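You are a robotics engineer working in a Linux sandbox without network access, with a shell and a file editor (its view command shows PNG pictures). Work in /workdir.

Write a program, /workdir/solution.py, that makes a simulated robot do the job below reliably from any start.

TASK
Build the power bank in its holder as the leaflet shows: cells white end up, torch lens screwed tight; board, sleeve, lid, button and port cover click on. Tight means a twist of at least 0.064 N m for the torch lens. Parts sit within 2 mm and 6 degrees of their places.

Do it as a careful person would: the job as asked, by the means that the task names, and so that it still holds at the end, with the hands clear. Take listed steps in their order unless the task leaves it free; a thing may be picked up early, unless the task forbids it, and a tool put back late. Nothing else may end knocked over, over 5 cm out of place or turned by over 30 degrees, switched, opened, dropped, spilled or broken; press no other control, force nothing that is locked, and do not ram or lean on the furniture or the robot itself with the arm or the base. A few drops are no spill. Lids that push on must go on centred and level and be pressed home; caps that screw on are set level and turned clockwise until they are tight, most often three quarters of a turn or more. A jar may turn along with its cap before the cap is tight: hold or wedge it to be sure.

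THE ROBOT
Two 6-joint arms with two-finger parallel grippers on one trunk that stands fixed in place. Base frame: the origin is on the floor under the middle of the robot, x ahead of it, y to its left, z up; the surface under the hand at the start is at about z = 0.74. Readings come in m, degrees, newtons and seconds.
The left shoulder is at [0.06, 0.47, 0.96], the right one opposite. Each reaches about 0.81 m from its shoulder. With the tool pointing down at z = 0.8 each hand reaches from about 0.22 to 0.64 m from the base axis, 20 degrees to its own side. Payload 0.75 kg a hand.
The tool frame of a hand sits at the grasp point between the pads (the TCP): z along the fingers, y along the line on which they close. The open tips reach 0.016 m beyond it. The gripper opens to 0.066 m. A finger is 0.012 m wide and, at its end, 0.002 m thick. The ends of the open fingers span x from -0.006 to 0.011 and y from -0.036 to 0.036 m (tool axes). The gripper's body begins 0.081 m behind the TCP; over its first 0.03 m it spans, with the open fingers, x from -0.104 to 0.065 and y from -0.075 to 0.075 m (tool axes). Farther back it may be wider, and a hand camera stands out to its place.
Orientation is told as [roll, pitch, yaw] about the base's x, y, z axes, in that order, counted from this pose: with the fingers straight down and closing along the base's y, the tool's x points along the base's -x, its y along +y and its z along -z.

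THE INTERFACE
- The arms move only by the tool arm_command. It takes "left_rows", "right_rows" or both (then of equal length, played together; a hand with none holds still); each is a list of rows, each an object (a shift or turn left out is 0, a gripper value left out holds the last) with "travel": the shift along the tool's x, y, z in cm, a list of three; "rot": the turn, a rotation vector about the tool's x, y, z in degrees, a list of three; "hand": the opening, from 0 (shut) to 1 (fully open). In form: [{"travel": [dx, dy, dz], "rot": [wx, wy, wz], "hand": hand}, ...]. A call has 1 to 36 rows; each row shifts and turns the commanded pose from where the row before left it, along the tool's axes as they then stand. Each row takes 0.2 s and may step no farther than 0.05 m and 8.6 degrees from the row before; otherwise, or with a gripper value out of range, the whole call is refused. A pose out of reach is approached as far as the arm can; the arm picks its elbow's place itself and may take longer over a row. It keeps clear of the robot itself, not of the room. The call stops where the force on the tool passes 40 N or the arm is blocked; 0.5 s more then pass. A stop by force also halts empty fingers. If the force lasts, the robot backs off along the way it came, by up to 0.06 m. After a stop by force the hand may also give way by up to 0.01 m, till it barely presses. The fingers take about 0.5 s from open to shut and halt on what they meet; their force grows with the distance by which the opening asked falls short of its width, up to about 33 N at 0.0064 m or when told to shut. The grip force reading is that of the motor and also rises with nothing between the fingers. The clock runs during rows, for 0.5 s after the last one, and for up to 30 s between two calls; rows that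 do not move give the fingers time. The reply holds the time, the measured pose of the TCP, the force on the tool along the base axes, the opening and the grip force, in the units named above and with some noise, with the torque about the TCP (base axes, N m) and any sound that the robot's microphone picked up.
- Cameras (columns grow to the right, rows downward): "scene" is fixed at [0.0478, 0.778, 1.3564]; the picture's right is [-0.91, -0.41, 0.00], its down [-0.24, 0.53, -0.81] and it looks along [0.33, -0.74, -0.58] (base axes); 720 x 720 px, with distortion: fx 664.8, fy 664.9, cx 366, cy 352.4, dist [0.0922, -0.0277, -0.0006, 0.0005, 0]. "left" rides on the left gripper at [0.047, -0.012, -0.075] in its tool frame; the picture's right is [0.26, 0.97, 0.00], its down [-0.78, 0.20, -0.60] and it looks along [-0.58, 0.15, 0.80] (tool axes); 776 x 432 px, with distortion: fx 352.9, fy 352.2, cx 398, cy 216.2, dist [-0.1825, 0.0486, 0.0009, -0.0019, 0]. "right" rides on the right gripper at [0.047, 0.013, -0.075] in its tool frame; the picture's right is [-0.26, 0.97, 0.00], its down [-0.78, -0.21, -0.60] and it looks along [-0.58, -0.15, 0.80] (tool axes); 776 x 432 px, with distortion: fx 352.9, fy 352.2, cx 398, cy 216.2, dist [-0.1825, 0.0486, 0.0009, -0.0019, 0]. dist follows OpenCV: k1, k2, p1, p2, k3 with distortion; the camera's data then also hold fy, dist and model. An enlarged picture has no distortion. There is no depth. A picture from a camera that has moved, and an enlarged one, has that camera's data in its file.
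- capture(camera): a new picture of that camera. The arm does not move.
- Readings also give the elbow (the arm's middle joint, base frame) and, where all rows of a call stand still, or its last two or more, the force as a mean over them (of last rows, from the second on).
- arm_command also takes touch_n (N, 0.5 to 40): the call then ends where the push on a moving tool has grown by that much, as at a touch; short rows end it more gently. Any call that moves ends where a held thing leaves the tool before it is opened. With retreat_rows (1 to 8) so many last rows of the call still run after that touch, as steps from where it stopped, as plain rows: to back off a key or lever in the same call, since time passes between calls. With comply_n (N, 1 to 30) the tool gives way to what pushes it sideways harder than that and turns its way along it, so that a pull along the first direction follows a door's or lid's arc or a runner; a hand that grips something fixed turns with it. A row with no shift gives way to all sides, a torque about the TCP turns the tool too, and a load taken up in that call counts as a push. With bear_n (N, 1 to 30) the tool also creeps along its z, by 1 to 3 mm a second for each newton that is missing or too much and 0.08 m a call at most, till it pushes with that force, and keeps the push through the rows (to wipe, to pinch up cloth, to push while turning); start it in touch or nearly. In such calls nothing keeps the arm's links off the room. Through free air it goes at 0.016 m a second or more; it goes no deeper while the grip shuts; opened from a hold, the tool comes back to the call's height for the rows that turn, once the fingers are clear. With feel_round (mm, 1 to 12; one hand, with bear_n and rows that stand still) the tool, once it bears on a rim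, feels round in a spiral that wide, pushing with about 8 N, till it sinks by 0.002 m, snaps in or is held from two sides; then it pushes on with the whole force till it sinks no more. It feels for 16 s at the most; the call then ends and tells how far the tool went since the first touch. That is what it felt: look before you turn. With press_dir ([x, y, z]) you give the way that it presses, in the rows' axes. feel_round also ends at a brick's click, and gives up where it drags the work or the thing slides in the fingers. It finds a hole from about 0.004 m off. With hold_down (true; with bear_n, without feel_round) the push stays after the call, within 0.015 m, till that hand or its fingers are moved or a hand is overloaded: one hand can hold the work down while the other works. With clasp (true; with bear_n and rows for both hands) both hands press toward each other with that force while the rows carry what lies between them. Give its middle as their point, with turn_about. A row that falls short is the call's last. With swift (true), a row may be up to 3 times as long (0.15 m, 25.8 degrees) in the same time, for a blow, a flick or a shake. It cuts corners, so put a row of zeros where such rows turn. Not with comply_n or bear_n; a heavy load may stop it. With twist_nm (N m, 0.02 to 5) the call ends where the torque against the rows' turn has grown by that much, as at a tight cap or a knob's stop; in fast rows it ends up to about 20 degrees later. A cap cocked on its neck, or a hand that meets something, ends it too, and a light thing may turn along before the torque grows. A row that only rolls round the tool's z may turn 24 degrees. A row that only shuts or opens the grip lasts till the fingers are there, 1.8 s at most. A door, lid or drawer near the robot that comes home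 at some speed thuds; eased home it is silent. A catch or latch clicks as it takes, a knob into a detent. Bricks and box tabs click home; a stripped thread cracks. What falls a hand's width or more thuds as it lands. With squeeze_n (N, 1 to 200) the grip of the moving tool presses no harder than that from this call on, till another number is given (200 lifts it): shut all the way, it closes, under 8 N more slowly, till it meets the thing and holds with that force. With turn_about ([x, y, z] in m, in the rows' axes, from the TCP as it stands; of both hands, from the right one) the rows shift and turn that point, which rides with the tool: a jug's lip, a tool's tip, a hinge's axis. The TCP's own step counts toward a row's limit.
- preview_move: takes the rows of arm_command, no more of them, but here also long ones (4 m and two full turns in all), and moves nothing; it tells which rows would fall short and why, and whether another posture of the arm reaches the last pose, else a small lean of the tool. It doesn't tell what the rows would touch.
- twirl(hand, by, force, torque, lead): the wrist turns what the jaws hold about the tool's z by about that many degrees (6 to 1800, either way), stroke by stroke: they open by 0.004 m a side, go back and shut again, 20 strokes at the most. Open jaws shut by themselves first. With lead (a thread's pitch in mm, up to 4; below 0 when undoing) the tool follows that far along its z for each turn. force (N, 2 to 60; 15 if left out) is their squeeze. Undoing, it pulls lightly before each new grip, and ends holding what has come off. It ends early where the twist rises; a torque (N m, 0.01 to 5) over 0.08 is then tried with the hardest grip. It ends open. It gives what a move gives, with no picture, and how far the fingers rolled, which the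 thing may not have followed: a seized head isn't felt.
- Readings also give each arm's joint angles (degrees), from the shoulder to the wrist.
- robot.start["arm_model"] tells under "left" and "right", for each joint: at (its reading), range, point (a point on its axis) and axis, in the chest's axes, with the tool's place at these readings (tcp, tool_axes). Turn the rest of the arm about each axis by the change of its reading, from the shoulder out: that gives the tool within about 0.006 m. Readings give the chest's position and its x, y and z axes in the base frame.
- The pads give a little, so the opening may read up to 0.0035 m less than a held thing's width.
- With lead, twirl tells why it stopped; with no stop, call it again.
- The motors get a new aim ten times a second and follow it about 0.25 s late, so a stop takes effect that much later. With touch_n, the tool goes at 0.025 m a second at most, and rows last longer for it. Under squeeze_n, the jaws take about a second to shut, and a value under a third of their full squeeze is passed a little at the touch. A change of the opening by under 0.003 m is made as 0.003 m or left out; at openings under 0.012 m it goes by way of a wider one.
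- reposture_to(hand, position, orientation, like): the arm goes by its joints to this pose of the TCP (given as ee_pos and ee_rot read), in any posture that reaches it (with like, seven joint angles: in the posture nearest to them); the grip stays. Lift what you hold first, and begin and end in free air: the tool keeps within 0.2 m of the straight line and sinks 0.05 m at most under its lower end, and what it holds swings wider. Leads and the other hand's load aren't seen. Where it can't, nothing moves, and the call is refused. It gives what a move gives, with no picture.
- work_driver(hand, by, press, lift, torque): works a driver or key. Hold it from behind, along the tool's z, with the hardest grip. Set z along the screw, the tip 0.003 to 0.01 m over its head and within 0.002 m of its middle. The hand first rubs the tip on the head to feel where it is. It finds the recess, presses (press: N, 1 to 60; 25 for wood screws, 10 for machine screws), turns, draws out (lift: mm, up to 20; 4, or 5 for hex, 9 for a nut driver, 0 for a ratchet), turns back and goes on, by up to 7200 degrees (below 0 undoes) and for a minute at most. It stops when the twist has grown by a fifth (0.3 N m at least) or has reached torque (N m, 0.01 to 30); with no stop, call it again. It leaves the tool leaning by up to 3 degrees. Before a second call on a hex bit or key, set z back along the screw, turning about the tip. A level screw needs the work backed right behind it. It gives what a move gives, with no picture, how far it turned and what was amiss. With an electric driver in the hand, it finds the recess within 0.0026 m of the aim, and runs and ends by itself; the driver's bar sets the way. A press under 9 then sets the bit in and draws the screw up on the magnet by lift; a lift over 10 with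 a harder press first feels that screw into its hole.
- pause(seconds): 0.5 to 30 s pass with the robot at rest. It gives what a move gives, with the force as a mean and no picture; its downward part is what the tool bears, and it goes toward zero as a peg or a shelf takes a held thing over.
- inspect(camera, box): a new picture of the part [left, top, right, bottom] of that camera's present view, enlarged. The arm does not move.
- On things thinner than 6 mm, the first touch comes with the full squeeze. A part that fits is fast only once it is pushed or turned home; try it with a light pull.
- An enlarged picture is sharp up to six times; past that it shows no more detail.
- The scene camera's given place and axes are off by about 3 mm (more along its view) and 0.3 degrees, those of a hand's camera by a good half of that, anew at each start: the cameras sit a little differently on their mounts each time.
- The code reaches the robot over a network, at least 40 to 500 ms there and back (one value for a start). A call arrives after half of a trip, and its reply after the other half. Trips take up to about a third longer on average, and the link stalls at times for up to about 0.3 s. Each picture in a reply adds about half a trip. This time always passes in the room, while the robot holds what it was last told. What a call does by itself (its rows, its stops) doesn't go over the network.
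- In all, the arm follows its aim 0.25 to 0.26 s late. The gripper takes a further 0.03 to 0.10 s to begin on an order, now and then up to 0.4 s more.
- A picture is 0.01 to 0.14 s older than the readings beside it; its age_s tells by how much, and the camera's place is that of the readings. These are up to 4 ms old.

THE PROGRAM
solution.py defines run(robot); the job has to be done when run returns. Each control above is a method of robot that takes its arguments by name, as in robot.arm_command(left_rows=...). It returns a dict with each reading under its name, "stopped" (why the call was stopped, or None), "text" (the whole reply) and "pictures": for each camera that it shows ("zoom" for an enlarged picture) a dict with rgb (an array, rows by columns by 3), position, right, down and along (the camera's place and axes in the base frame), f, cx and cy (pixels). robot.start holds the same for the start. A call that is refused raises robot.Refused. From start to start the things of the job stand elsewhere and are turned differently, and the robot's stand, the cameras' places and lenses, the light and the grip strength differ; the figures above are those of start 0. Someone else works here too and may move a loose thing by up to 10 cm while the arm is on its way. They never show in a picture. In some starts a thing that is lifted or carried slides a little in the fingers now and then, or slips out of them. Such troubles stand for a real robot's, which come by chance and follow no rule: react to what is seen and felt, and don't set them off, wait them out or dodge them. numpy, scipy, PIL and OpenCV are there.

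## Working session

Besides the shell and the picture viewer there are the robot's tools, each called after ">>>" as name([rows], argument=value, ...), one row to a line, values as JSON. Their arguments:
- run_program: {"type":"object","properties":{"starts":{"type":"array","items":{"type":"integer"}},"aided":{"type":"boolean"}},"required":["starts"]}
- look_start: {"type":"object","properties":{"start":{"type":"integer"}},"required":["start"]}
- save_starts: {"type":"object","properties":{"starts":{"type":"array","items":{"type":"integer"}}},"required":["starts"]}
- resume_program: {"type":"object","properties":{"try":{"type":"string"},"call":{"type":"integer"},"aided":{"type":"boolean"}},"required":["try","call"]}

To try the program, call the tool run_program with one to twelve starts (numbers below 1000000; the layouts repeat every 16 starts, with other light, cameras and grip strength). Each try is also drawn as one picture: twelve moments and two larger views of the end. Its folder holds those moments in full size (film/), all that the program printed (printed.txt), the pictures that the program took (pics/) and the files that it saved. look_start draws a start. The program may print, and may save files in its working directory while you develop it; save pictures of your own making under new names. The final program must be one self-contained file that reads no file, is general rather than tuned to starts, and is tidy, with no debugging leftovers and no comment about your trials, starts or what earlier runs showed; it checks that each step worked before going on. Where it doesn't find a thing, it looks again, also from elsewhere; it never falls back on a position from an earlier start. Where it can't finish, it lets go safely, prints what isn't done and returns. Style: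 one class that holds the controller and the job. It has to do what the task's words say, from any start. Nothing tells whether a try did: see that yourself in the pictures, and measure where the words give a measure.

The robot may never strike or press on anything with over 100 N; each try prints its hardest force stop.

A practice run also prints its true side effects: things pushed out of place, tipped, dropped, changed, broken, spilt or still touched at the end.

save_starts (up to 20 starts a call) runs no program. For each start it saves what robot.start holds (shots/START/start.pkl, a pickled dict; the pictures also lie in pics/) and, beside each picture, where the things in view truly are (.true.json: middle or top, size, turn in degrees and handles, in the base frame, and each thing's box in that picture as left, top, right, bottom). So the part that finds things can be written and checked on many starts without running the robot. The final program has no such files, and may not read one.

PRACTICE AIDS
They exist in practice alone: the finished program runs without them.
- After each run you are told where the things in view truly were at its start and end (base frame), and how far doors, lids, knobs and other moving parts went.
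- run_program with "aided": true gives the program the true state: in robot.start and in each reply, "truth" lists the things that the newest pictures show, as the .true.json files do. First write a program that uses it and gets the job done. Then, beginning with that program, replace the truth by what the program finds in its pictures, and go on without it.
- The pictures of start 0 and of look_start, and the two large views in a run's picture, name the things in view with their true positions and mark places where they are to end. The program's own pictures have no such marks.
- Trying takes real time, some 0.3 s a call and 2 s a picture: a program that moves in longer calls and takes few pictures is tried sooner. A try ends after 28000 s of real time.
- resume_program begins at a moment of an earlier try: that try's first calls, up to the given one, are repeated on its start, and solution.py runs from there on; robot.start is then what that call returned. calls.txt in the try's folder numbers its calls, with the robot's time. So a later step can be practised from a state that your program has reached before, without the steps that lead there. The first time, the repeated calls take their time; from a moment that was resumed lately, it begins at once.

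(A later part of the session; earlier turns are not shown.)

>>> run_program(starts=[48,49,50,51,52,53,54,55,56,57,58,61])

```text
start 48: the program ran to its end; ended at 1613 s after 828 calls; force stops 0; side effects: none; picture: runs/028_start48/film.png
truly, at the start (base frame, m): blue contact plate middle [0.34, -0.058, 0.752], turned -89.0 degrees; deep cell frame middle [0.35, 0.19, 0.752], turned -177.0 degrees; round cell middle [0.535, 0.416, 0.776], turned -88.0 degrees; round cell middle [0.536, 0.38, 0.776], turned -88.0 degrees; round cell middle [0.537, 0.344, 0.776], turned -88.0 degrees; round cell middle [0.538, 0.308, 0.776], turned -88.0 degrees; round cell middle [0.55, 0.151, 0.772], turned 78.0 degrees; round cell middle [0.347, 0.423, 0.772], turned -90.0 degrees; round cell middle [0.356, 0.298, 0.772], turned 173.0 degrees; round cell middle [0.499, 0.343, 0.776], turned -88.0 degrees; round cell middle [0.5, 0.307, 0.776], turned -88.0 degrees; round cell middle [0.378, 0.129, 0.772], turned 15.0 degrees; shallow cell frame middle [0.323, -0.335, 0.746], turned -71.0 degrees; red contact plate middle [0.428, -0.056, 0.756], turned -89.0 degrees; charger board middle [0.516, -0.054, 0.754], turned -89.0 degrees; power bank sleeve middle [0.536, -0.285, 0.781], turned 13.0 degrees
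truly, at the end (base frame, m): power bank sleeve middle [0.478, 0.1, 0.793], turned 90.0 degrees; power bank lid middle [0.478, 0.1, 0.839], turned -90.0 degrees; power button middle [0.478, 0.112, 0.844], turned 73.0 degrees; port cover middle [0.478, 0.065, 0.844], turned 90.0 degrees; torch lens middle [0.478, 0.138, 0.85], turned -113.0 degrees; mended phone middle [0.378, -0.435, 0.748], turned -86.0 degrees; return box left front ear middle [0.379, -0.525, 0.741], turned to -0.0 degrees (shut 90.0, open 0.0); travel charger middle [0.508, -0.435, 0.751], turned -98.0 degrees; return box left side middle [0.466, -0.525, 0.741], turned to 0.0 degrees (shut 90.0, open 0.0); display rest middle [0.438, 0.56, 0.745], turned -90.0 degrees; cell rack middle [0.51, 0.344, 0.749], turned -90.0 degrees; cracked display middle [0.493, 0.598, 0.753], turned -90.0 degrees; return box inner wall middle [0.328, -0.66, 0.741], turned to -0.0 degrees (shut 90.0, open 0.0); return box wall top middle [0.354, -0.66, 0.741], turned to -0.0 degrees (shut 90.0, open 0.0); return box front wall middle [0.381, -0.66, 0.741], turned to -0.0 degrees (shut 90.0, open 0.0); return box left back ear middle [0.551, -0.525, 0.741], turned to 0.0 degrees (shut 90.0, open 0.0)
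truly, parts that move: return box left front ear turns from 90 (shut) to 0 (open) degrees: -0 at the start, -0 to -0 on the way, -0 at the end; return box left side turns from 90 (shut) to 0 (open) degrees: 0 at the start, 0 to 0 on the way, 0 at the end; return box inner wall turns from 90 (shut) to 0 (open) degrees: -0 at the start, -0 to -0 on the way, -0 at the end; return box wall top turns from 90 (shut) to 0 (open) degrees: -0 at the start, -0 to -0 on the way, -0 at the end; return box front wall turns from 90 (shut) to 0 (open) degrees: -0 at the start, -0 to -0 on the way, -0 at the end; return box left back ear turns from 90 (shut) to 0 (open) degrees: 0 at the start, 0 to 0 on the way, 0 at the end
Trying again: the button isn't where it should be.
While putting it aside: the button isn't where it should be.
Trying again: the button isn't where it should be.
While putting it aside: the button isn't where it should be.
Trying again: the button isn't where it should be.
While putting it aside: the button isn't where it should be.
Trying again: the button isn't where it should be.
While putting it aside: the button isn't where it should be.
Trying again: the button isn't where it should be.
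While putting it aside: the button isn't where it should be.
The power bank is built.

start 49: the program ran to its end; ended at 1307 s after 679 calls; force stops 0; side effects: pb cell on the floor; picture: runs/028_start49/film.png
truly, at the start (base frame, m): blue contact plate middle [0.401, -0.06, 0.752], turned -94.0 degrees; deep cell frame middle [0.407, 0.142, 0.752], turned -98.0 degrees; round cell middle [0.557, 0.377, 0.776], turned -90.0 degrees; round cell middle [0.557, 0.341, 0.776], turned -90.0 degrees; round cell middle [0.557, 0.305, 0.776], turned -90.0 degrees; round cell middle [0.557, 0.269, 0.776], turned -90.0 degrees; round cell middle [0.588, 0.192, 0.772], turned 165.0 degrees; round cell middle [0.419, 0.412, 0.772], turned 161.0 degrees; round cell middle [0.458, 0.241, 0.772], turned -157.0 degrees; round cell middle [0.519, 0.305, 0.776], turned -90.0 degrees; round cell middle [0.519, 0.269, 0.776], turned -90.0 degrees; round cell middle [0.519, 0.233, 0.776], turned -90.0 degrees; shallow cell frame middle [0.442, -0.353, 0.746], turned 15.0 degrees; red contact plate middle [0.489, -0.066, 0.756], turned -94.0 degrees; charger board middle [0.709, -0.255, 0.747], turned 106.0 degrees; power bank sleeve middle [0.576, -0.25, 0.781], turned -75.0 degrees
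truly, at the end (base frame, m): deep cell frame middle [0.528, 0.1, 0.762], turned 90.0 degrees; round cell middle [0.553, 0.379, 0.776], turned -92.0 degrees; round cell middle [0.372, 0.22, 0.009], turned -17.0 degrees; round cell middle [0.517, 0.058, 0.783], turned 146.0 degrees; round cell middle [0.539, 0.121, 0.783], turned -113.0 degrees; round cell middle [0.539, 0.058, 0.783], turned 148.0 degrees; round cell middle [0.419, 0.412, 0.772], turned 161.0 degrees; round cell middle [0.538, 0.1, 0.783], turned -37.0 degrees; round cell middle [0.356, 0.015, 0.751], turned 29.0 degrees; round cell middle [0.539, 0.142, 0.783], turned 64.0 degrees; round cell middle [0.539, 0.079, 0.783], turned 92.0 degrees; shallow cell frame middle [0.442, -0.353, 0.746], turned 15.0 degrees; red contact plate middle [0.489, -0.066, 0.756], turned -94.0 degrees; charger board middle [0.709, -0.255, 0.747], turned 106.0 degrees; power bank sleeve middle [0.576, -0.25, 0.781], turned -75.0 degrees; power bank lid middle [0.49, -0.225, 0.751], turned -90.0 degrees
Trying again: the cell isn't where it should be.
While putting it aside: the cell isn't where it should be.
Trying again: the cell doesn't go in.
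While putting it aside: the cell can't be centred.
Trying again: the cell isn't where it should be.
Giving up: the cell is nowhere to be seen. Not fitted: cell, cell, cell, cell, shallow, red, board, sleeve, lid, lens, cover, button.

start 50: the program ran to its end; ended at 1442 s after 784 calls; force stops 0; side effects: none; picture: runs/028_start50/film.png
truly, at the start (base frame, m): blue contact plate middle [0.3, -0.075, 0.752], turned -90.0 degrees; deep cell frame middle [0.345, 0.075, 0.752], turned -75.0 degrees; round cell middle [0.441, 0.39, 0.776], turned -87.0 degrees; round cell middle [0.443, 0.354, 0.776], turned -87.0 degrees; round cell middle [0.445, 0.318, 0.776], turned -87.0 degrees; round cell middle [0.447, 0.282, 0.776], turned -87.0 degrees; round cell middle [0.499, 0.211, 0.772], turned 57.0 degrees; round cell middle [0.278, 0.304, 0.772], turned 49.0 degrees; round cell middle [0.405, 0.352, 0.776], turned -87.0 degrees; round cell middle [0.407, 0.316, 0.776], turned -87.0 degrees; round cell middle [0.409, 0.28, 0.776], turned -87.0 degrees; round cell middle [0.359, 0.185, 0.772], turned -136.0 degrees; shallow cell frame middle [0.337, -0.236, 0.746], turned 96.0 degrees; red contact plate middle [0.388, -0.075, 0.756], turned -90.0 degrees; charger board middle [0.486, -0.133, 0.752], turned -62.0 degrees; power bank sleeve middle [0.552, -0.269, 0.781], turned -87.0 degrees
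truly, at the end (base frame, m): power bank sleeve middle [0.428, 0.1, 0.793], turned -90.0 degrees; power bank lid middle [0.428, 0.1, 0.839], turned -90.0 degrees; power button middle [0.316, 0.204, 0.745], turned 98.0 degrees; port cover middle [0.612, 0.351, 0.744], turned 72.0 degrees; torch lens middle [0.428, 0.138, 0.85], turned -113.0 degrees; mended phone middle [0.328, -0.435, 0.748], turned -86.0 degrees; cell rack middle [0.416, 0.32, 0.749], turned -88.0 degrees; return box left front ear middle [0.329, -0.525, 0.741], turned to -0.0 degrees (shut 90.0, open 0.0); travel charger middle [0.458, -0.435, 0.751], turned -98.0 degrees; display rest middle [0.388, 0.56, 0.745], turned -90.0 degrees; return box left side middle [0.416, -0.525, 0.741], turned to 0.0 degrees (shut 90.0, open 0.0); return box left back ear middle [0.501, -0.525, 0.741], turned to 0.0 degrees (shut 90.0, open 0.0); return box front wall middle [0.331, -0.66, 0.741], turned to -0.0 degrees (shut 90.0, open 0.0); return box wall top middle [0.304, -0.66, 0.741], turned to -0.0 degrees (shut 90.0, open 0.0); return box inner wall middle [0.278, -0.66, 0.741], turned to -0.0 degrees (shut 90.0, open 0.0); return box middle [0.416, -0.66, 0.741], turned -90.0 degrees
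truly, parts that move: return box left front ear turns from 90 (shut) to 0 (open) degrees: -0 at the start, -0 to -0 on the way, -0 at the end; return box left side turns from 90 (shut) to 0 (open) degrees: 0 at the start, 0 to 0 on the way, 0 at the end; return box left back ear turns from 90 (shut) to 0 (open) degrees: 0 at the start, 0 to 0 on the way, 0 at the end; return box front wall turns from 90 (shut) to 0 (open) degrees: -0 at the start, -0 to -0 on the way, -0 at the end; return box wall top turns from 90 (shut) to 0 (open) degrees: -0 at the start, -0 to -0 on the way, -0 at the end; return box inner wall turns from 90 (shut) to 0 (open) degrees: -0 at the start, -0 to -0 on the way, -0 at the end
Trying again: the cell left the fingers.
Trying again: the fingers don't get round the cell.
Trying again: no hand can bring the cover to its place.
Trying again: no hand can bring the cover to its place.
Trying again: no hand can bring the cover to its place.
Trying again: no hand can bring the cover to its place.
Trying again: no hand can bring the cover to its place.
Trying again: no hand can bring the cover to its place.
Giving up: the cover couldn't be fitted. Not fitted: cover, button.

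start 51: the program ran to its end; ended at 1208 s after 659 calls; force stops 0; side effects: none; picture: runs/028_start51/film.png
truly, at the start (base frame, m): blue contact plate middle [0.335, -0.127, 0.752], turned -83.0 degrees; deep cell frame middle [0.363, 0.258, 0.752], turned -174.0 degrees; round cell middle [0.485, 0.394, 0.772], turned 17.0 degrees; round cell middle [0.507, 0.291, 0.776], turned -90.0 degrees; round cell middle [0.507, 0.255, 0.776], turned -90.0 degrees; round cell middle [0.507, 0.219, 0.776], turned -90.0 degrees; round cell middle [0.543, 0.14, 0.772], turned 117.0 degrees; round cell middle [0.469, 0.327, 0.776], turned -90.0 degrees; round cell middle [0.469, 0.291, 0.776], turned -90.0 degrees; round cell middle [0.469, 0.255, 0.776], turned -90.0 degrees; round cell middle [0.469, 0.219, 0.776], turned -90.0 degrees; round cell middle [0.396, 0.066, 0.772], turned 110.0 degrees; shallow cell frame middle [0.348, -0.319, 0.746], turned 114.0 degrees; red contact plate middle [0.422, -0.116, 0.756], turned -83.0 degrees; charger board middle [0.486, -0.129, 0.752], turned 109.0 degrees; power bank sleeve middle [0.628, -0.261, 0.781], turned -90.0 degrees
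truly, at the end (base frame, m): deep cell frame middle [0.478, 0.051, 0.762], turned 90.0 degrees; round cell middle [0.468, 0.093, 0.783], turned -34.0 degrees; round cell middle [0.468, 0.051, 0.783], turned -117.0 degrees; round cell middle [0.489, 0.093, 0.783], turned -154.0 degrees; round cell middle [0.468, 0.072, 0.783], turned -136.0 degrees; round cell middle [0.468, 0.03, 0.783], turned -78.0 degrees; round cell middle [0.468, 0.009, 0.783], turned 140.0 degrees; shallow cell frame middle [0.479, 0.051, 0.813], turned -90.0 degrees; red contact plate middle [0.479, 0.051, 0.821], turned -90.0 degrees; charger board middle [0.479, 0.051, 0.829], turned -90.0 degrees; power bank sleeve middle [0.628, -0.261, 0.781], turned -90.0 degrees; power bank lid middle [0.514, -0.296, 0.751], turned 85.0 degrees; power button middle [0.305, 0.019, 0.745], turned -20.0 degrees; port cover middle [0.328, 0.103, 0.744], turned 85.0 degrees; torch lens middle [0.414, 0.358, 0.746], turned -75.0 degrees; mended phone middle [0.378, -0.485, 0.748], turned -86.0 degrees
Trying again: the board isn't where it should be.
Trying again: no hand can bring the sleeve to its place.
Trying again: no hand can bring the sleeve to its place.
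Trying again: no hand can bring the sleeve to its place.
Trying again: no hand can bring the sleeve to its place.
Trying again: no hand can bring the sleeve to its place.
Trying again: no hand can bring the sleeve to its place.
Giving up: the sleeve couldn't be fitted. Not fitted: sleeve, lid, lens, cover, button.

start 52: the program ran to its end; ended at 1451 s after 796 calls; force stops 0; side effects: none; picture: runs/028_start52/film.png
truly, at the start (base frame, m): blue contact plate middle [0.377, -0.16, 0.752], turned -89.0 degrees; deep cell frame middle [0.424, -0.013, 0.752], turned 133.0 degrees; round cell middle [0.579, 0.263, 0.776], turned -91.0 degrees; round cell middle [0.579, 0.227, 0.776], turned -91.0 degrees; round cell middle [0.578, 0.191, 0.776], turned -91.0 degrees; round cell middle [0.578, 0.155, 0.776], turned -91.0 degrees; round cell middle [0.599, 0.055, 0.772], turned -38.0 degrees; round cell middle [0.393, 0.201, 0.772], turned -138.0 degrees; round cell middle [0.363, 0.247, 0.772], turned -24.0 degrees; round cell middle [0.54, 0.191, 0.776], turned -91.0 degrees; round cell middle [0.54, 0.155, 0.776], turned -91.0 degrees; round cell middle [0.469, 0.124, 0.772], turned 18.0 degrees; shallow cell frame middle [0.408, -0.366, 0.746], turned 68.0 degrees; red contact plate middle [0.465, -0.159, 0.756], turned -89.0 degrees; charger board middle [0.711, -0.322, 0.747], turned 72.0 degrees; power bank sleeve middle [0.574, -0.345, 0.781], turned -95.0 degrees
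truly, at the end (base frame, m): deep cell frame middle [0.527, 0.0, 0.762], turned 90.0 degrees; round cell middle [0.517, 0.0, 0.783], turned -115.0 degrees; round cell middle [0.517, -0.021, 0.783], turned -147.0 degrees; round cell middle [0.517, -0.042, 0.783], turned -159.0 degrees; shallow cell frame middle [0.527, -0.001, 0.813], turned 90.0 degrees; red contact plate middle [0.526, -0.001, 0.821], turned -90.0 degrees; charger board middle [0.348, 0.001, 0.747], turned 16.0 degrees; power bank sleeve middle [0.574, -0.345, 0.781], turned -95.0 degrees; power bank lid middle [0.492, -0.319, 0.751], turned -88.0 degrees; power button middle [0.384, 0.316, 0.745], turned -131.0 degrees; port cover middle [0.613, 0.328, 0.744], turned -143.0 degrees; mended phone middle [0.428, -0.535, 0.748], turned -86.0 degrees; display rest middle [0.488, 0.46, 0.745], turned -90.0 degrees; return box left front ear middle [0.429, -0.625, 0.741], turned to -0.0 degrees (shut 90.0, open 0.0); travel charger middle [0.558, -0.535, 0.751], turned -98.0 degrees; cracked display middle [0.543, 0.498, 0.753], turned -90.0 degrees
truly, parts that move: return box left front ear turns from 90 (shut) to 0 (open) degrees: -0 at the start, -0 to -0 on the way, -0 at the end
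Trying again: the cell left the fingers.
Trying again: the shallow left the fingers.
Trying again: the fingers don't get round the board.
Trying again: the fingers don't get round the board.
Trying again: the fingers don't get round the board.
Trying again: the fingers don't get round the board.
Trying again: the fingers don't get round the board.
Trying again: the fingers don't get round the board.
Giving up: the board couldn't be fitted. Not fitted: board, sleeve, lid, lens, cover, button.

start 53: the program ran to its end; ended at 954 s after 540 calls; force stops 0; side effects: none; picture: runs/028_start53/film.png
truly, at the start (base frame, m): blue contact plate middle [0.38, -0.025, 0.752], turned -93.0 degrees; deep cell frame middle [0.435, 0.125, 0.752], turned -90.0 degrees; round cell middle [0.56, 0.421, 0.776], turned -88.0 degrees; round cell middle [0.561, 0.385, 0.776], turned -88.0 degrees; round cell middle [0.562, 0.349, 0.776], turned -88.0 degrees; round cell middle [0.611, 0.321, 0.772], turned -161.0 degrees; round cell middle [0.601, 0.208, 0.772], turned -85.0 degrees; round cell middle [0.464, 0.314, 0.772], turned -121.0 degrees; round cell middle [0.36, 0.28, 0.772], turned -112.0 degrees; round cell middle [0.524, 0.348, 0.776], turned -88.0 degrees; round cell middle [0.525, 0.312, 0.776], turned -88.0 degrees; round cell middle [0.442, 0.229, 0.772], turned 80.0 degrees; shallow cell frame middle [0.408, -0.186, 0.746], turned -120.0 degrees; red contact plate middle [0.468, -0.03, 0.756], turned -93.0 degrees; charger board middle [0.59, 0.11, 0.747], turned 84.0 degrees; power bank sleeve middle [0.679, -0.2, 0.781], turned -161.0 degrees
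truly, at the end (base frame, m): deep cell frame middle [0.528, 0.15, 0.762], turned -90.0 degrees; round cell middle [0.518, 0.192, 0.783], turned -159.0 degrees; round cell middle [0.518, 0.171, 0.783], turned -88.0 degrees; round cell middle [0.518, 0.15, 0.783], turned -88.0 degrees; round cell middle [0.539, 0.192, 0.783], turned 136.0 degrees; round cell middle [0.517, 0.108, 0.783], turned -85.0 degrees; round cell middle [0.518, 0.129, 0.783], turned -148.0 degrees; shallow cell frame middle [0.528, 0.15, 0.813], turned -90.0 degrees; red contact plate middle [0.527, 0.15, 0.821], turned -90.0 degrees; charger board middle [0.59, 0.11, 0.747], turned 84.0 degrees; power bank sleeve middle [0.679, -0.2, 0.781], turned -161.0 degrees; power bank lid middle [0.556, -0.202, 0.751], turned -98.0 degrees; port cover middle [0.414, 0.317, 0.744], turned -97.0 degrees; torch lens middle [0.458, 0.417, 0.746], turned -89.0 degrees; mended phone middle [0.428, -0.385, 0.748], turned -86.0 degrees; return box left front ear middle [0.429, -0.475, 0.741], turned to -0.0 degrees (shut 90.0, open 0.0)
truly, parts that move: return box left front ear turns from 90 (shut) to 0 (open) degrees: -0 at the start, -0 to -0 on the way, -0 at the end
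Trying again: no hand can bring the board to its place.
Trying again: no hand can bring the board to its place.
Trying again: no hand can bring the board to its place.
Trying again: no hand can bring the board to its place.
Trying again: no hand can bring the board to its place.
Trying again: no hand can bring the board to its place.
Giving up: the board couldn't be fitted. Not fitted: board, sleeve, lid, lens, cover, button.

start 54: the program ran to its end; ended at 1810 s after 832 calls; force stops 0; side effects: none; picture: runs/028_start54/film.png
truly, at the start (base frame, m): blue contact plate middle [0.358, -0.076, 0.752], turned -86.0 degrees; deep cell frame middle [0.37, 0.14, 0.752], turned 28.0 degrees; round cell middle [0.5, 0.37, 0.776], turned -93.0 degrees; round cell middle [0.498, 0.334, 0.776], turned -93.0 degrees; round cell middle [0.496, 0.298, 0.776], turned -93.0 degrees; round cell middle [0.558, 0.23, 0.772], turned -78.0 degrees; round cell middle [0.546, 0.173, 0.772], turned 139.0 degrees; round cell middle [0.485, 0.427, 0.772], turned -19.0 degrees; round cell middle [0.321, 0.256, 0.772], turned 12.0 degrees; round cell middle [0.458, 0.301, 0.776], turned -93.0 degrees; round cell middle [0.456, 0.265, 0.776], turned -93.0 degrees; round cell middle [0.345, 0.061, 0.772], turned -179.0 degrees; shallow cell frame middle [0.372, -0.229, 0.746], turned 18.0 degrees; red contact plate middle [0.445, -0.07, 0.756], turned -86.0 degrees; charger board middle [0.533, -0.064, 0.754], turned -86.0 degrees; power bank sleeve middle [0.622, -0.255, 0.781], turned 105.0 degrees
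truly, at the end (base frame, m): power bank sleeve middle [0.478, 0.1, 0.793], turned 90.0 degrees; power bank lid middle [0.478, 0.1, 0.839], turned -90.0 degrees; power button middle [0.367, 0.306, 0.745], turned 177.0 degrees; port cover middle [0.478, 0.068, 0.846], turned 89.0 degrees; torch lens middle [0.478, 0.138, 0.85], turned -90.0 degrees; mended phone middle [0.386, -0.427, 0.748], turned -89.0 degrees; return box left front ear middle [0.379, -0.525, 0.741], turned to -0.0 degrees (shut 90.0, open 0.0); travel charger middle [0.512, -0.433, 0.751], turned -99.0 degrees; cell rack middle [0.465, 0.303, 0.749], turned -95.0 degrees; return box left side middle [0.466, -0.525, 0.741], turned to 0.0 degrees (shut 90.0, open 0.0); display rest middle [0.438, 0.56, 0.745], turned -90.0 degrees; cracked display middle [0.493, 0.598, 0.753], turned -90.0 degrees; return box left back ear middle [0.551, -0.525, 0.741], turned to 0.0 degrees (shut 90.0, open 0.0); return box inner wall middle [0.328, -0.66, 0.741], turned to -0.0 degrees (shut 90.0, open 0.0); return box wall top middle [0.354, -0.66, 0.741], turned to -0.0 degrees (shut 90.0, open 0.0); return box front wall middle [0.381, -0.66, 0.741], turned to -0.0 degrees (shut 90.0, open 0.0)
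truly, parts that move: return box left front ear turns from 90 (shut) to 0 (open) degrees: -0 at the start, -0 to -0 on the way, -0 at the end; return box left side turns from 90 (shut) to 0 (open) degrees: 0 at the start, 0 to 0 on the way, 0 at the end; return box left back ear turns from 90 (shut) to 0 (open) degrees: 0 at the start, 0 to 0 on the way, 0 at the end; return box inner wall turns from 90 (shut) to 0 (open) degrees: -0 at the start, -0 to -0 on the way, -0 at the end; return box wall top turns from 90 (shut) to 0 (open) degrees: -0 at the start, -0 to -0 on the way, -0 at the end; return box front wall turns from 90 (shut) to 0 (open) degrees: -0 at the start, -0 to -0 on the way, -0 at the end
Trying again: the deep left the fingers.
Trying again: the cell left the fingers.
Trying again: no hand can bring the cover to its place.
Trying again: the fingers don't get round the cover.
Trying again: the fingers don't get round the cover.
Trying again: the fingers don't get round the cover.
Trying again: the fingers missed the cover.
Trying again: the fingers missed the cover.
Giving up: the cover couldn't be fitted. Not fitted: cover, button.

start 55: the program ran to its end; ended at 630 s after 262 calls; force stops 0; side effects: none; picture: runs/028_start55/film.png
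truly, at the start (base frame, m): blue contact plate middle [0.456, -0.14, 0.752], turned -90.0 degrees; deep cell frame middle [0.469, 0.1, 0.752], turned -29.0 degrees; round cell middle [0.607, 0.327, 0.776], turned -90.0 degrees; round cell middle [0.607, 0.291, 0.776], turned -90.0 degrees; round cell middle [0.607, 0.255, 0.776], turned -90.0 degrees; round cell middle [0.607, 0.219, 0.776], turned -90.0 degrees; round cell middle [0.659, 0.185, 0.772], turned -157.0 degrees; round cell middle [0.493, 0.254, 0.772], turned -18.0 degrees; round cell middle [0.569, 0.291, 0.776], turned -90.0 degrees; round cell middle [0.569, 0.255, 0.776], turned -90.0 degrees; round cell middle [0.569, 0.219, 0.776], turned -90.0 degrees; round cell middle [0.569, 0.183, 0.776], turned -90.0 degrees; shallow cell frame middle [0.452, -0.376, 0.746], turned 133.0 degrees; red contact plate middle [0.544, -0.14, 0.756], turned -90.0 degrees; charger board middle [0.632, -0.14, 0.754], turned -90.0 degrees; power bank sleeve middle [0.579, -0.298, 0.781], turned 176.0 degrees
truly, at the end (base frame, m): blue contact plate middle [0.397, 0.001, 0.741], turned -90.0 degrees; deep cell frame middle [0.469, 0.1, 0.752], turned -29.0 degrees; round cell middle [0.607, 0.327, 0.776], turned -90.0 degrees; round cell middle [0.607, 0.291, 0.776], turned -90.0 degrees; round cell middle [0.607, 0.255, 0.776], turned -90.0 degrees; round cell middle [0.607, 0.219, 0.776], turned -90.0 degrees; round cell middle [0.659, 0.185, 0.772], turned -157.0 degrees; round cell middle [0.493, 0.254, 0.772], turned -18.0 degrees; round cell middle [0.569, 0.291, 0.776], turned -90.0 degrees; round cell middle [0.569, 0.255, 0.776], turned -90.0 degrees; round cell middle [0.569, 0.219, 0.776],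 turned -90.0 degrees; round cell middle [0.569, 0.183, 0.776], turned -90.0 degrees; shallow cell frame middle [0.452, -0.376, 0.746], turned 133.0 degrees; red contact plate middle [0.544, -0.14, 0.756], turned -90.0 degrees; charger board middle [0.632, -0.14, 0.754], turned -90.0 degrees; power bank sleeve middle [0.579, -0.298, 0.781], turned 176.0 degrees
Trying again: the fingers don't get round the blue.
Trying again: the fingers don't get round the blue.
Trying again: the fingers don't get round the blue.
Trying again: the fingers don't get round the blue.
Trying again: the fingers don't get round the blue.
Trying again: the fingers don't get round the blue.
Giving up: the blue couldn't be fitted. Not fitted: blue, deep, cell, cell, cell, cell, cell, cell, cell, cell, cell, cell, shallow, red, board, sleeve, lid, lens, cover, button.

start 56: the program ran to its end; ended at 1900 s after 1071 calls; force stops 1, the hardest at 40 N; side effects: none; picture: runs/028_start56/film.png
truly, at the start (base frame, m): blue contact plate middle [0.34, -0.206, 0.752], turned -90.0 degrees; deep cell frame middle [0.386, -0.053, 0.752], turned -120.0 degrees; round cell middle [0.572, 0.223, 0.772], turned -5.0 degrees; round cell middle [0.471, 0.164, 0.776], turned -89.0 degrees; round cell middle [0.472, 0.128, 0.776], turned -89.0 degrees; round cell middle [0.472, 0.092, 0.776], turned -89.0 degrees; round cell middle [0.547, 0.092, 0.772], turned 13.0 degrees; round cell middle [0.304, 0.239, 0.772], turned 127.0 degrees; round cell middle [0.404, 0.164, 0.772], turned -21.0 degrees; round cell middle [0.434, 0.127, 0.776], turned -89.0 degrees; round cell middle [0.434, 0.091, 0.776], turned -89.0 degrees; round cell middle [0.435, 0.055, 0.776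], turned -89.0 degrees; shallow cell frame middle [0.329, -0.371, 0.746], turned 61.0 degrees; red contact plate middle [0.428, -0.207, 0.756], turned -90.0 degrees; charger board middle [0.516, -0.207, 0.754], turned -90.0 degrees; power bank sleeve middle [0.619, -0.44, 0.781], turned 61.0 degrees
truly, at the end (base frame, m): blue contact plate middle [0.479, -0.049, 0.75], turned -90.0 degrees; deep cell frame middle [0.479, -0.041, 0.768], turned 90.0 degrees; round cell middle [0.469, -0.062, 0.783], turned -80.0 degrees; round cell middle [0.489, -0.001, 0.79], turned -34.0 degrees; round cell middle [0.49, -0.041, 0.783], turned -56.0 degrees; round cell middle [0.469, -0.083, 0.783], turned 55.0 degrees; round cell middle [0.49, -0.062, 0.783], turned -56.0 degrees; round cell middle [0.469, -0.041, 0.783], turned -34.0 degrees; round cell middle [0.469, -0.02, 0.783], turned -79.0 degrees; round cell middle [0.49, -0.02, 0.783], turned 146.0 degrees; round cell middle [0.469, -0.001, 0.79], turned -169.0 degrees; round cell middle [0.49, -0.083, 0.783], turned -101.0 degrees; shallow cell frame middle [0.343, -0.37, 0.746], turned 31.0 degrees; red contact plate middle [0.428, -0.207, 0.756], turned -90.0 degrees; charger board middle [0.516, -0.207, 0.754], turned -90.0 degrees; power bank sleeve middle [0.619, -0.44, 0.781], turned 61.0 degrees
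Trying again: the deep doesn't go in.
Trying again: the cell doesn't go in.
Trying again: the cell isn't where it should be.
While putting it aside: the cell isn't where it should be.
Trying again: the cell doesn't go in.
Trying again: the shallow doesn't go in.
Trying again: the shallow doesn't go in.
Trying again: the shallow isn't where it should be.
FAILED at 1071 1899s

start 57: the program ran to its end; ended at 1247 s after 768 calls; force stops 0; side effects: none; picture: runs/028_start57/film.png
truly, at the start (base frame, m): blue contact plate middle [0.35, -0.075, 0.752], turned -90.0 degrees; deep cell frame middle [0.299, 0.122, 0.752], turned -91.0 degrees; round cell middle [0.502, 0.377, 0.776], turned -91.0 degrees; round cell middle [0.501, 0.341, 0.776], turned -91.0 degrees; round cell middle [0.5, 0.305, 0.776], turned -91.0 degrees; round cell middle [0.55, 0.268, 0.772], turned 168.0 degrees; round cell middle [0.557, 0.089, 0.772], turned 131.0 degrees; round cell middle [0.327, 0.446, 0.772], turned -178.0 degrees; round cell middle [0.384, 0.224, 0.772], turned -102.0 degrees; round cell middle [0.462, 0.306, 0.776], turned -91.0 degrees; round cell middle [0.462, 0.27, 0.776], turned -91.0 degrees; round cell middle [0.375, 0.103, 0.772], turned -36.0 degrees; shallow cell frame middle [0.42, -0.243, 0.746], turned 161.0 degrees; red contact plate middle [0.438, -0.075, 0.756], turned -90.0 degrees; charger board middle [0.556, -0.192, 0.747], turned 20.0 degrees; power bank sleeve middle [0.64, -0.272, 0.781], turned -178.0 degrees
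truly, at the end (base frame, m): shallow cell frame middle [0.477, 0.1, 0.813], turned -90.0 degrees; red contact plate middle [0.478, 0.101, 0.821], turned -90.0 degrees; charger board middle [0.478, 0.101, 0.829], turned -90.0 degrees; power bank sleeve middle [0.478, 0.1, 0.794], turned -90.0 degrees; power bank lid middle [0.405, -0.353, 0.751], turned 170.0 degrees; power button middle [0.528, 0.014, 0.745], turned -120.0 degrees; port cover middle [0.361, 0.306, 0.744], turned -101.0 degrees; torch lens middle [0.371, 0.444, 0.746], turned 157.0 degrees; mended phone middle [0.378, -0.435, 0.748], turned -86.0 degrees; return box left front ear middle [0.379, -0.525, 0.741], turned to -0.0 degrees (shut 90.0, open 0.0); cell rack middle [0.473, 0.308, 0.749], turned -92.0 degrees; travel charger middle [0.508, -0.435, 0.751], turned -98.0 degrees; return box left side middle [0.466, -0.525, 0.741], turned to 0.0 degrees (shut 90.0, open 0.0); display rest middle [0.438, 0.56, 0.745], turned -90.0 degrees; cracked display middle [0.493, 0.598, 0.753], turned -90.0 degrees; return box inner wall middle [0.328, -0.66, 0.741], turned to -0.0 degrees (shut 90.0, open 0.0)
truly, parts that move: return box left front ear turns from 90 (shut) to 0 (open) degrees: -0 at the start, -0 to -0 on the way, -0 at the end; return box left side turns from 90 (shut) to 0 (open) degrees: 0 at the start, 0 to 0 on the way, 0 at the end; return box inner wall turns from 90 (shut) to 0 (open) degrees: -0 at the start, -0 to -0 on the way, -0 at the end
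Trying again: the cell left the fingers.
Trying again: the sleeve left the fingers.
Giving up: the sleeve is nowhere to be seen. Not fitted: sleeve, lid, lens, cover, button.

start 58: the program ran to its end; ended at 1664 s after 847 calls; force stops 0; side effects: none; picture: runs/028_start58/film.png
truly, at the start (base frame, m): blue contact plate middle [0.455, -0.047, 0.752], turned -89.0 degrees; deep cell frame middle [0.473, 0.113, 0.752], turned -102.0 degrees; round cell middle [0.647, 0.409, 0.776], turned -107.0 degrees; round cell middle [0.636, 0.374, 0.776], turned -107.0 degrees; round cell middle [0.626, 0.34, 0.776], turned -107.0 degrees; round cell middle [0.615, 0.305, 0.776], turned -107.0 degrees; round cell middle [0.632, 0.205, 0.772], turned -122.0 degrees; round cell middle [0.505, 0.386, 0.772], turned 137.0 degrees; round cell middle [0.482, 0.241, 0.772], turned 146.0 degrees; round cell middle [0.589, 0.351, 0.776], turned -107.0 degrees; round cell middle [0.579, 0.317, 0.776], turned -107.0 degrees; round cell middle [0.463, 0.198, 0.772], turned -92.0 degrees; shallow cell frame middle [0.457, -0.241, 0.746], turned 160.0 degrees; red contact plate middle [0.543, -0.046, 0.756], turned -89.0 degrees; charger board middle [0.631, -0.045, 0.754], turned -89.0 degrees; power bank sleeve middle [0.666, -0.252, 0.781], turned 15.0 degrees
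truly, at the end (base frame, m): deep cell frame middle [0.578, 0.101, 0.762], turned -90.0 degrees; round cell middle [0.682, 0.018, 0.749], turned -180.0 degrees; round cell middle [0.398, 0.165, 0.772], turned -100.0 degrees; shallow cell frame middle [0.457, -0.241, 0.746], turned 160.0 degrees; red contact plate middle [0.543, -0.046, 0.756], turned -89.0 degrees; charger board middle [0.631, -0.045, 0.754], turned -89.0 degrees; power bank sleeve middle [0.666, -0.252, 0.781], turned 15.0 degrees; power bank lid middle [0.56, -0.258, 0.751], turned -91.0 degrees; torch lens middle [0.427, 0.248, 0.746], turned -53.0 degrees; mended phone middle [0.478, -0.435, 0.748], turned -86.0 degrees; return box left front ear middle [0.479, -0.525, 0.741], turned to -0.0 degrees (shut 90.0, open 0.0); return box inner wall middle [0.428, -0.66, 0.741], turned to -0.0 degrees (shut 90.0, open 0.0); return box left side middle [0.566, -0.525, 0.741], turned to 0.0 degrees (shut 90.0, open 0.0); display rest middle [0.538, 0.56, 0.745], turned -90.0 degrees; travel charger middle [0.608, -0.435, 0.751], turned -98.0 degrees; return box wall top middle [0.454, -0.66, 0.741], turned to -0.0 degrees (shut 90.0, open 0.0)
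truly, parts that move: return box left front ear turns from 90 (shut) to 0 (open) degrees: -0 at the start, -0 to -0 on the way, -0 at the end; return box inner wall turns from 90 (shut) to 0 (open) degrees: -0 at the start, -0 to -0 on the way, -0 at the end; return box left side turns from 90 (shut) to 0 (open) degrees: 0 at the start, 0 to 0 on the way, 0 at the end; return box wall top turns from 90 (shut) to 0 (open) degrees: -0 at the start, -0 to -0 on the way, -0 at the end
Trying again: no hand can touch the blue.
Trying again: the cell doesn't go in.
Trying again: the cell doesn't go in.
Trying again: the cell doesn't go in.
Trying again: the cell doesn't go in.
Trying again: the fingers don't get round the cell.
Trying again: the fingers don't get round the cell.
Trying again: the fingers don't get round the cell.
Giving up: the cell couldn't be fitted. Not fitted: cell, cell, cell, cell, cell, shallow, red, board, sleeve, lid, lens, cover, button.

start 61: the program ran to its end; ended at 1313 s after 656 calls; force stops 0; side effects: none; picture: runs/028_start61/film.png
truly, at the start (base frame, m): blue contact plate middle [0.278, -0.002, 0.752], turned -92.0 degrees; deep cell frame middle [0.297, 0.143, 0.752], turned 23.0 degrees; round cell middle [0.48, 0.477, 0.772], turned 162.0 degrees; round cell middle [0.457, 0.391, 0.776], turned -90.0 degrees; round cell middle [0.457, 0.355, 0.776], turned -90.0 degrees; round cell middle [0.457, 0.319, 0.776], turned -90.0 degrees; round cell middle [0.345, 0.284, 0.772], turned 148.0 degrees; round cell middle [0.263, 0.381, 0.772], turned 139.0 degrees; round cell middle [0.271, 0.321, 0.772], turned -167.0 degrees; round cell middle [0.296, 0.257, 0.772], turned 140.0 degrees; round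 cell middle [0.419, 0.319, 0.776], turned -90.0 degrees; round cell middle [0.419, 0.283, 0.776], turned -90.0 degrees; shallow cell frame middle [0.31, -0.151, 0.746], turned 158.0 degrees; red contact plate middle [0.366, -0.005, 0.756], turned -92.0 degrees; charger board middle [0.431, 0.007, 0.752], turned -98.0 degrees; power bank sleeve middle [0.478, -0.246, 0.781], turned -138.0 degrees
truly, at the end (base frame, m): charger board middle [0.427, 0.151, 0.829], turned -90.0 degrees; power bank sleeve middle [0.428, 0.15, 0.793], turned -90.0 degrees; power bank lid middle [0.251, -0.136, 0.751], turned 90.0 degrees; power button middle [0.362, 0.463, 0.745], turned 131.0 degrees; port cover middle [0.496, 0.098, 0.744], turned -143.0 degrees; torch lens middle [0.357, 0.348, 0.746], turned -60.0 degrees; mended phone middle [0.328, -0.385, 0.748], turned -86.0 degrees; return box left front ear middle [0.329, -0.475, 0.741], turned to -0.0 degrees (shut 90.0, open 0.0); return box left side middle [0.416, -0.475, 0.741], turned to 0.0 degrees (shut 90.0, open 0.0); travel charger middle [0.458, -0.385, 0.751], turned -98.0 degrees; cell rack middle [0.432, 0.356, 0.749], turned -91.0 degrees; return box left back ear middle [0.501, -0.475, 0.741], turned to 0.0 degrees (shut 90.0, open 0.0); return box front wall middle [0.331, -0.61, 0.741], turned to -0.0 degrees (shut 90.0, open 0.0); return box wall top middle [0.304, -0.61, 0.741], turned to -0.0 degrees (shut 90.0, open 0.0); display rest middle [0.388, 0.61, 0.745], turned -90.0 degrees; return box middle [0.416, -0.61, 0.741], turned -90.0 degrees
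truly, parts that move: return box left front ear turns from 90 (shut) to 0 (open) degrees: -0 at the start, -0 to -0 on the way, -0 at the end; return box left side turns from 90 (shut) to 0 (open) degrees: 0 at the start, 0 to 0 on the way, 0 at the end; return box left back ear turns from 90 (shut) to 0 (open) degrees: 0 at the start, 0 to 0 on the way, 0 at the end; return box front wall turns from 90 (shut) to 0 (open) degrees: -0 at the start, -0 to -0 on the way, -0 at the end; return box wall top turns from 90 (shut) to 0 (open) degrees: -0 at the start, -0 to -0 on the way, -0 at the end
Trying again: the fingers don't get round the lid.
Trying again: the fingers don't get round the lid.
Trying again: the fingers don't get round the lid.
Trying again: the fingers don't get round the lid.
Trying again: the fingers don't get round the lid.
Trying again: the fingers don't get round the lid.
Giving up: the lid couldn't be fitted. Not fitted: lid, lens, cover, button.
```

```bash
cd /workdir; cat dev/lg.sh; grep -nE "PLAN|REL|SEC|DRAG|now|stroke|ROUND|FOUND|PRINT|snap" runs/028_start48/log.txt | cut -c1-170 | tail -100
```

```text
#!/bin/bash
# lg.sh RUN FROM_PATTERN [lines]
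sed -n "/$2/,\$p" runs/$1/log.txt | grep -v "look [lr]  *$" | cut -c1-${4:-190} | head -${3:-70}
2:48 57s PLAN blue [338.3 -60.4 750.9 0.1 -0.0 91.3] left direct cost 1.7 lean -8 at [-15.0 0.0 0.1] cpu 1.5
5:53 104s PLAN blue [338.4 -60.1 750.8 0.1 -0.0 91.4] left direct cost 1.8 lean -8 at [-15.0 0.0 0.1] cpu 1.2
18:80 148s REL blue [0.2 -1.2 -0.7 -0.2 -0.3 0.5] 
19:80 148s PLAN deep [347.8 188.6 740.0 0.0 0.1 2.6] left direct cost 0.8 lean 0 at [0.0 0.0 18.0] cpu 1.1
22:84 155s PLAN deep [347.8 188.6 740.0 0.0 0.1 2.6] left direct cost 0.8 lean 0 at [0.0 0.0 18.0] cpu 1.1
36:106 194s REL deep [2.3 1.2 -0.8 0.0 0.2 -0.2] 
37:106 194s PLAN cell [547.9 149.2 739.4 -0.0 0.1 -4.9] left direct cost 0.5 lean -8 at [0.0 0.0 59.0] cpu 0.4
50:125 220s REL cell [-1.0 -0.9 0.2 -0.7 0.4 -0.0] 
51:125 220s PLAN cell [376.5 127.5 739.6 0.0 0.0 -3.6] left direct cost 0.5 lean -8 at [0.0 0.0 59.0] cpu 0.6
64:145 251s REL cell [-0.8 -0.0 0.4 -0.3 0.7 -0.0] 
65:145 251s PLAN cell [498.4 305.3 743.4 -0.2 -0.1 -5.1] left direct cost 0.6 lean 0 at [0.0 0.0 59.0] cpu 0.5
79:165 282s REL cell [-1.2 -0.2 0.1 -0.2 0.8 0.2] 
80:165 282s PLAN cell [536.8 306.4 743.1 -0.2 -0.3 1.0] left direct cost 0.3 lean 0 at [0.0 0.0 59.0] cpu 0.5
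93:185 312s REL cell [-0.7 -0.4 0.1 -0.2 0.3 -0.0] 
94:185 312s PLAN cell [495.3 341.7 744.6 -0.2 1.0 -1.1] left direct cost 0.2 lean 0 at [0.0 0.0 59.0] cpu 0.5
108:205 345s REL cell [-0.8 -0.3 -0.4 -0.2 0.7 -0.0] 
109:205 345s PLAN cell [353.7 296.5 739.7 0.0 -0.1 -0.3] left direct cost 0.6 lean -8 at [0.0 0.0 59.0] cpu 0.6
122:223 379s REL cell [-0.2 -0.5 -0.2 -0.4 -0.1 0.9] 
123:223 379s PLAN cell [534.6 342.3 743.3 -0.2 0.3 -1.7] left direct cost 1.1 lean -8 at [0.0 0.0 59.0] cpu 0.5
142:249 422s REL cell [-0.8 -1.1 0.4 -0.8 0.4 -0.1] 
143:249 422s PLAN cell [531.3 378.6 744.1 -0.0 1.0 3.8] left direct cost 1.1 lean 0 at [0.0 0.0 59.0] cpu 0.5
157:269 453s REL cell [-0.3 -0.5 0.8 -0.4 0.2 -0.0] 
158:269 453s PLAN cell [529.3 414.0 744.1 -0.4 0.8 3.3] left direct cost 1.4 lean 0 at [0.0 0.0 59.0] cpu 0.4
172:289 485s REL cell [-0.6 -0.5 0.6 -0.3 0.4 -0.0] 
173:289 485s PLAN cell [344.3 421.6 739.7 -0.0 0.1 -0.4] left direct cost 1.0 lean 0 at [0.0 0.0 59.0] cpu 0.4
186:309 520s REL cell [-0.7 -0.4 1.1 0.0 0.1 0.0] 
187:309 520s PLAN shallow [320.6 -336.9 739.9 -0.1 0.1 109.3] right direct cost 4.6 lean 40 at [15.0 0.0 6.9] cpu 0.3
189:313 540s PLAN shallow [319.0 -337.0 740.0 -0.1 0.1 109.2] right direct cost 4.5 lean 40 at [15.0 0.0 6.9] cpu 0.3
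207:339 589s REL shallow [-0.1 1.1 -0.7 0.5 -0.4 -0.0] 
208:339 589s PLAN red [425.4 -58.4 750.6 0.0 0.2 91.3] left direct cost 4.4 lean 24 at [5.0 0.0 7.3] cpu 0.2
210:344 612s PLAN red [425.3 -58.3 750.6 0.0 0.2 91.3] left direct cost 4.3 lean 24 at [5.0 0.0 7.3] cpu 0.2
226:367 648s REL red [-0.1 -0.5 0.7 0.4 -0.1 0.1] 
227:367 648s PLAN board [513.4 -56.2 746.1 -0.3 -0.4 -88.8] right direct cost 6.2 lean -40 at [15.0 0.0 4.0] cpu 0.3
229:372 669s PLAN board [513.4 -56.1 746.1 -0.3 -0.4 -88.8] right direct cost 6.3 lean -40 at [15.0 0.0 4.0] cpu 0.3
241:   ! 390 ['heard: snap']
246:394 704s REL board [0.6 -0.5 0.5 -0.0 -0.0 -0.2] snapped
247:394 704s SEC board True [0.6 -0.5 0.5 -0.0 -0.0 -0.2]
248:394 704s PLAN sleeve [532.4 -287.6 740.1 -0.2 -0.0 13.0] right relay [313.9 80.0 740.0 0.0 0.0 75.0] cost 8.6 lean -8 at [-15.0 0.0 74.0] cpu 1.1
260:412 736s REL sleeve [-0.5 -0.4 0.2 0.1 0.1 -0.0] 
261:412 736s PLAN sleeve [314.1 79.4 740.2 -0.0 0.1 75.0] left direct cost 0.6 lean -8 at [0.0 0.0 74.0] cpu 0.6
263:417 755s PLAN sleeve [314.2 79.5 740.0 -0.0 0.1 75.0] left direct cost 0.6 lean -8 at [0.0 0.0 74.0] cpu 0.8
289:   ! 447 ['heard: snap']
294:451 807s REL sleeve [-0.4 -0.2 -0.4 -0.0 0.1 0.0] snapped
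295:451 807s SEC sleeve True [-0.4 -0.2 -0.4 -0.0 0.1 0.0]
296:451 807s PLAN lid [418.2 -218.5 739.8 -0.3 -0.1 77.7] right direct cost 5.0 lean 40 at [15.0 0.0 11.6] cpu 0.2
298:455 827s PLAN lid [418.2 -218.5 739.8 -0.3 -0.1 77.7] right direct cost 5.0 lean 40 at [15.0 0.0 11.6] cpu 0.2
321:485 881s REL lid [-0.3 -0.1 1.3 -0.2 -0.0 -0.0] 
327:   ! 500 ['heard: snap']
331:504 924s SEC lid True [5.7 1.6 1.3 0.2 0.2 0.4]
332:504 924s PLAN lens [424.3 411.6 739.2 -0.8 0.4 18.3] left direct cost 0.5 lean 0 at [0.0 0.0 8.2] cpu 0.3
334:506 928s PLAN lens [424.3 411.6 739.2 -0.8 0.4 18.3] left direct cost 0.5 lean 0 at [0.0 0.0 8.2] cpu 0.3
349:529 967s REL lens [-0.3 -0.2 3.4 -0.2 -0.0 0.0] 
354:537 988s stroke 119 False [0.01, 0.09, 0.06]
360:544 1007s stroke 120 False [0.01, 0.11, 0.02]
366:552 1029s stroke 120 False [0.1, 0.15, 0.04]
372:561 1053s stroke 119 False [-0.02, 0.09, 0.04]
378:569 1075s stroke 119 False [0.16, 0.1, 0.04]
383:   ! 579 ['stopped in row 23 (left hand): the torque grew by the amount asked; the commanded pose is now the measured one']
385:580 1101s stroke 111 True [-0.05, -0.11, 0.0]
390:   ! 589 ['stopped in row 6 (left hand): the torque grew by the amount asked; the commanded pose is now the measured one']
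392:590 1123s stroke 23 True [-0.05, -0.13, 0.01]
394:592 1126s SEC lens True [0.0 0.0 0.0 0.0 0.0 -0.0]
395:592 1126s PLAN cover [436.6 217.6 740.3 -2.0 2.9 10.0] left direct cost 3.6 lean -8 at [0.0 0.0 6.6] cpu 0.1
397:594 1129s PLAN cover [437.0 218.5 739.0 -6.1 -1.2 9.0] left direct cost 3.4 lean -8 at [0.0 0.0 6.6] cpu 0.1
421:   ! 626 ['heard: snap']
426:630 1189s REL cover [0.1 -1.8 2.9 -1.8 0.7 0.5] snapped
427:630 1189s SEC cover True [0.1 -1.8 2.9 -1.8 0.7 0.5]
428:630 1189s PLAN button [293.6 278.0 740.5 0.1 0.1 2.5] left direct cost 1.1 lean 0 at [0.0 0.0 6.7] cpu 0.4
430:632 1195s PLAN button [293.6 278.0 740.5 0.1 0.1 2.5] left direct cost 1.0 lean 0 at [0.0 0.0 6.7] cpu 0.4
438:PRINT Trying again: the button isn't where it should be.
442:PRINT While putting it aside: the button isn't where it should be.
445:655 1234s ROUND button [299.2 402.1 740.2 0.1 -0.4 30.0]
451:665 1265s FOUND [297.9 402.0 740.4 0.1 -0.1 0.1] cpu 1
452:665 1265s PLAN button [297.9 402.0 740.4 0.1 -0.1 0.1] left direct cost 1.9 lean 8 at [0.0 0.0 6.9] cpu 0.3
460:PRINT Trying again: the button isn't where it should be.
464:PRINT While putting it aside: the button isn't where it should be.
467:695 1319s ROUND button [301.4 399.0 740.4 -0.1 -0.9 0.3]
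473:705 1350s FOUND [299.6 399.0 740.3 0.2 0.1 -0.0] cpu 1
474:705 1350s PLAN button [299.6 399.0 740.3 0.2 0.1 -0.0] left direct cost 1.9 lean -8 at [0.0 0.0 6.9] cpu 0.3
482:PRINT Trying again: the button isn't where it should be.
486:PRINT While putting it aside: the button isn't where it should be.
489:729 1392s ROUND button [298.0 319.7 741.0 0.0 -0.8 -15.9]
495:739 1425s FOUND [300.7 318.9 740.2 0.1 -0.2 -0.0] cpu 1
496:739 1425s PLAN button [300.7 318.9 740.2 0.1 -0.2 -0.0] left direct cost 2.1 lean 16 at [0.0 0.0 7.1] cpu 0.3
504:PRINT Trying again: the button isn't where it should be.
508:PRINT While putting it aside: the button isn't where it should be.
511:761 1462s ROUND button [296.7 322.2 739.7 0.4 -0.6 -2.8]
517:771 1493s FOUND [296.6 321.7 740.2 0.0 -0.1 -0.0] cpu 1
518:771 1493s PLAN button [296.6 321.7 740.2 0.0 -0.1 -0.0] left direct cost 2.4 lean 0 at [0.0 0.0 6.7] cpu 0.3
526:PRINT Trying again: the button isn't where it should be.
530:PRINT While putting it aside: the button isn't where it should be.
533:794 1532s ROUND button [297.8 318.9 740.2 -0.0 -1.2 0.8]
539:804 1565s FOUND [297.7 318.9 740.3 0.1 -0.1 -0.0] cpu 1
540:804 1565s PLAN button [297.7 318.9 740.3 0.1 -0.1 -0.0] left direct cost 2.6 lean 24 at [0.0 0.0 7.2] cpu 0.3
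551:   ! 822 ['heard: snap']
556:826 1603s REL button [0.0 -0.0 0.1 -0.0 0.1 0.0] snapped
557:826 1603s SEC button True [0.0 -0.0 0.1 -0.0 0.1 0.0]
558:PRINT The power bank is built.
```

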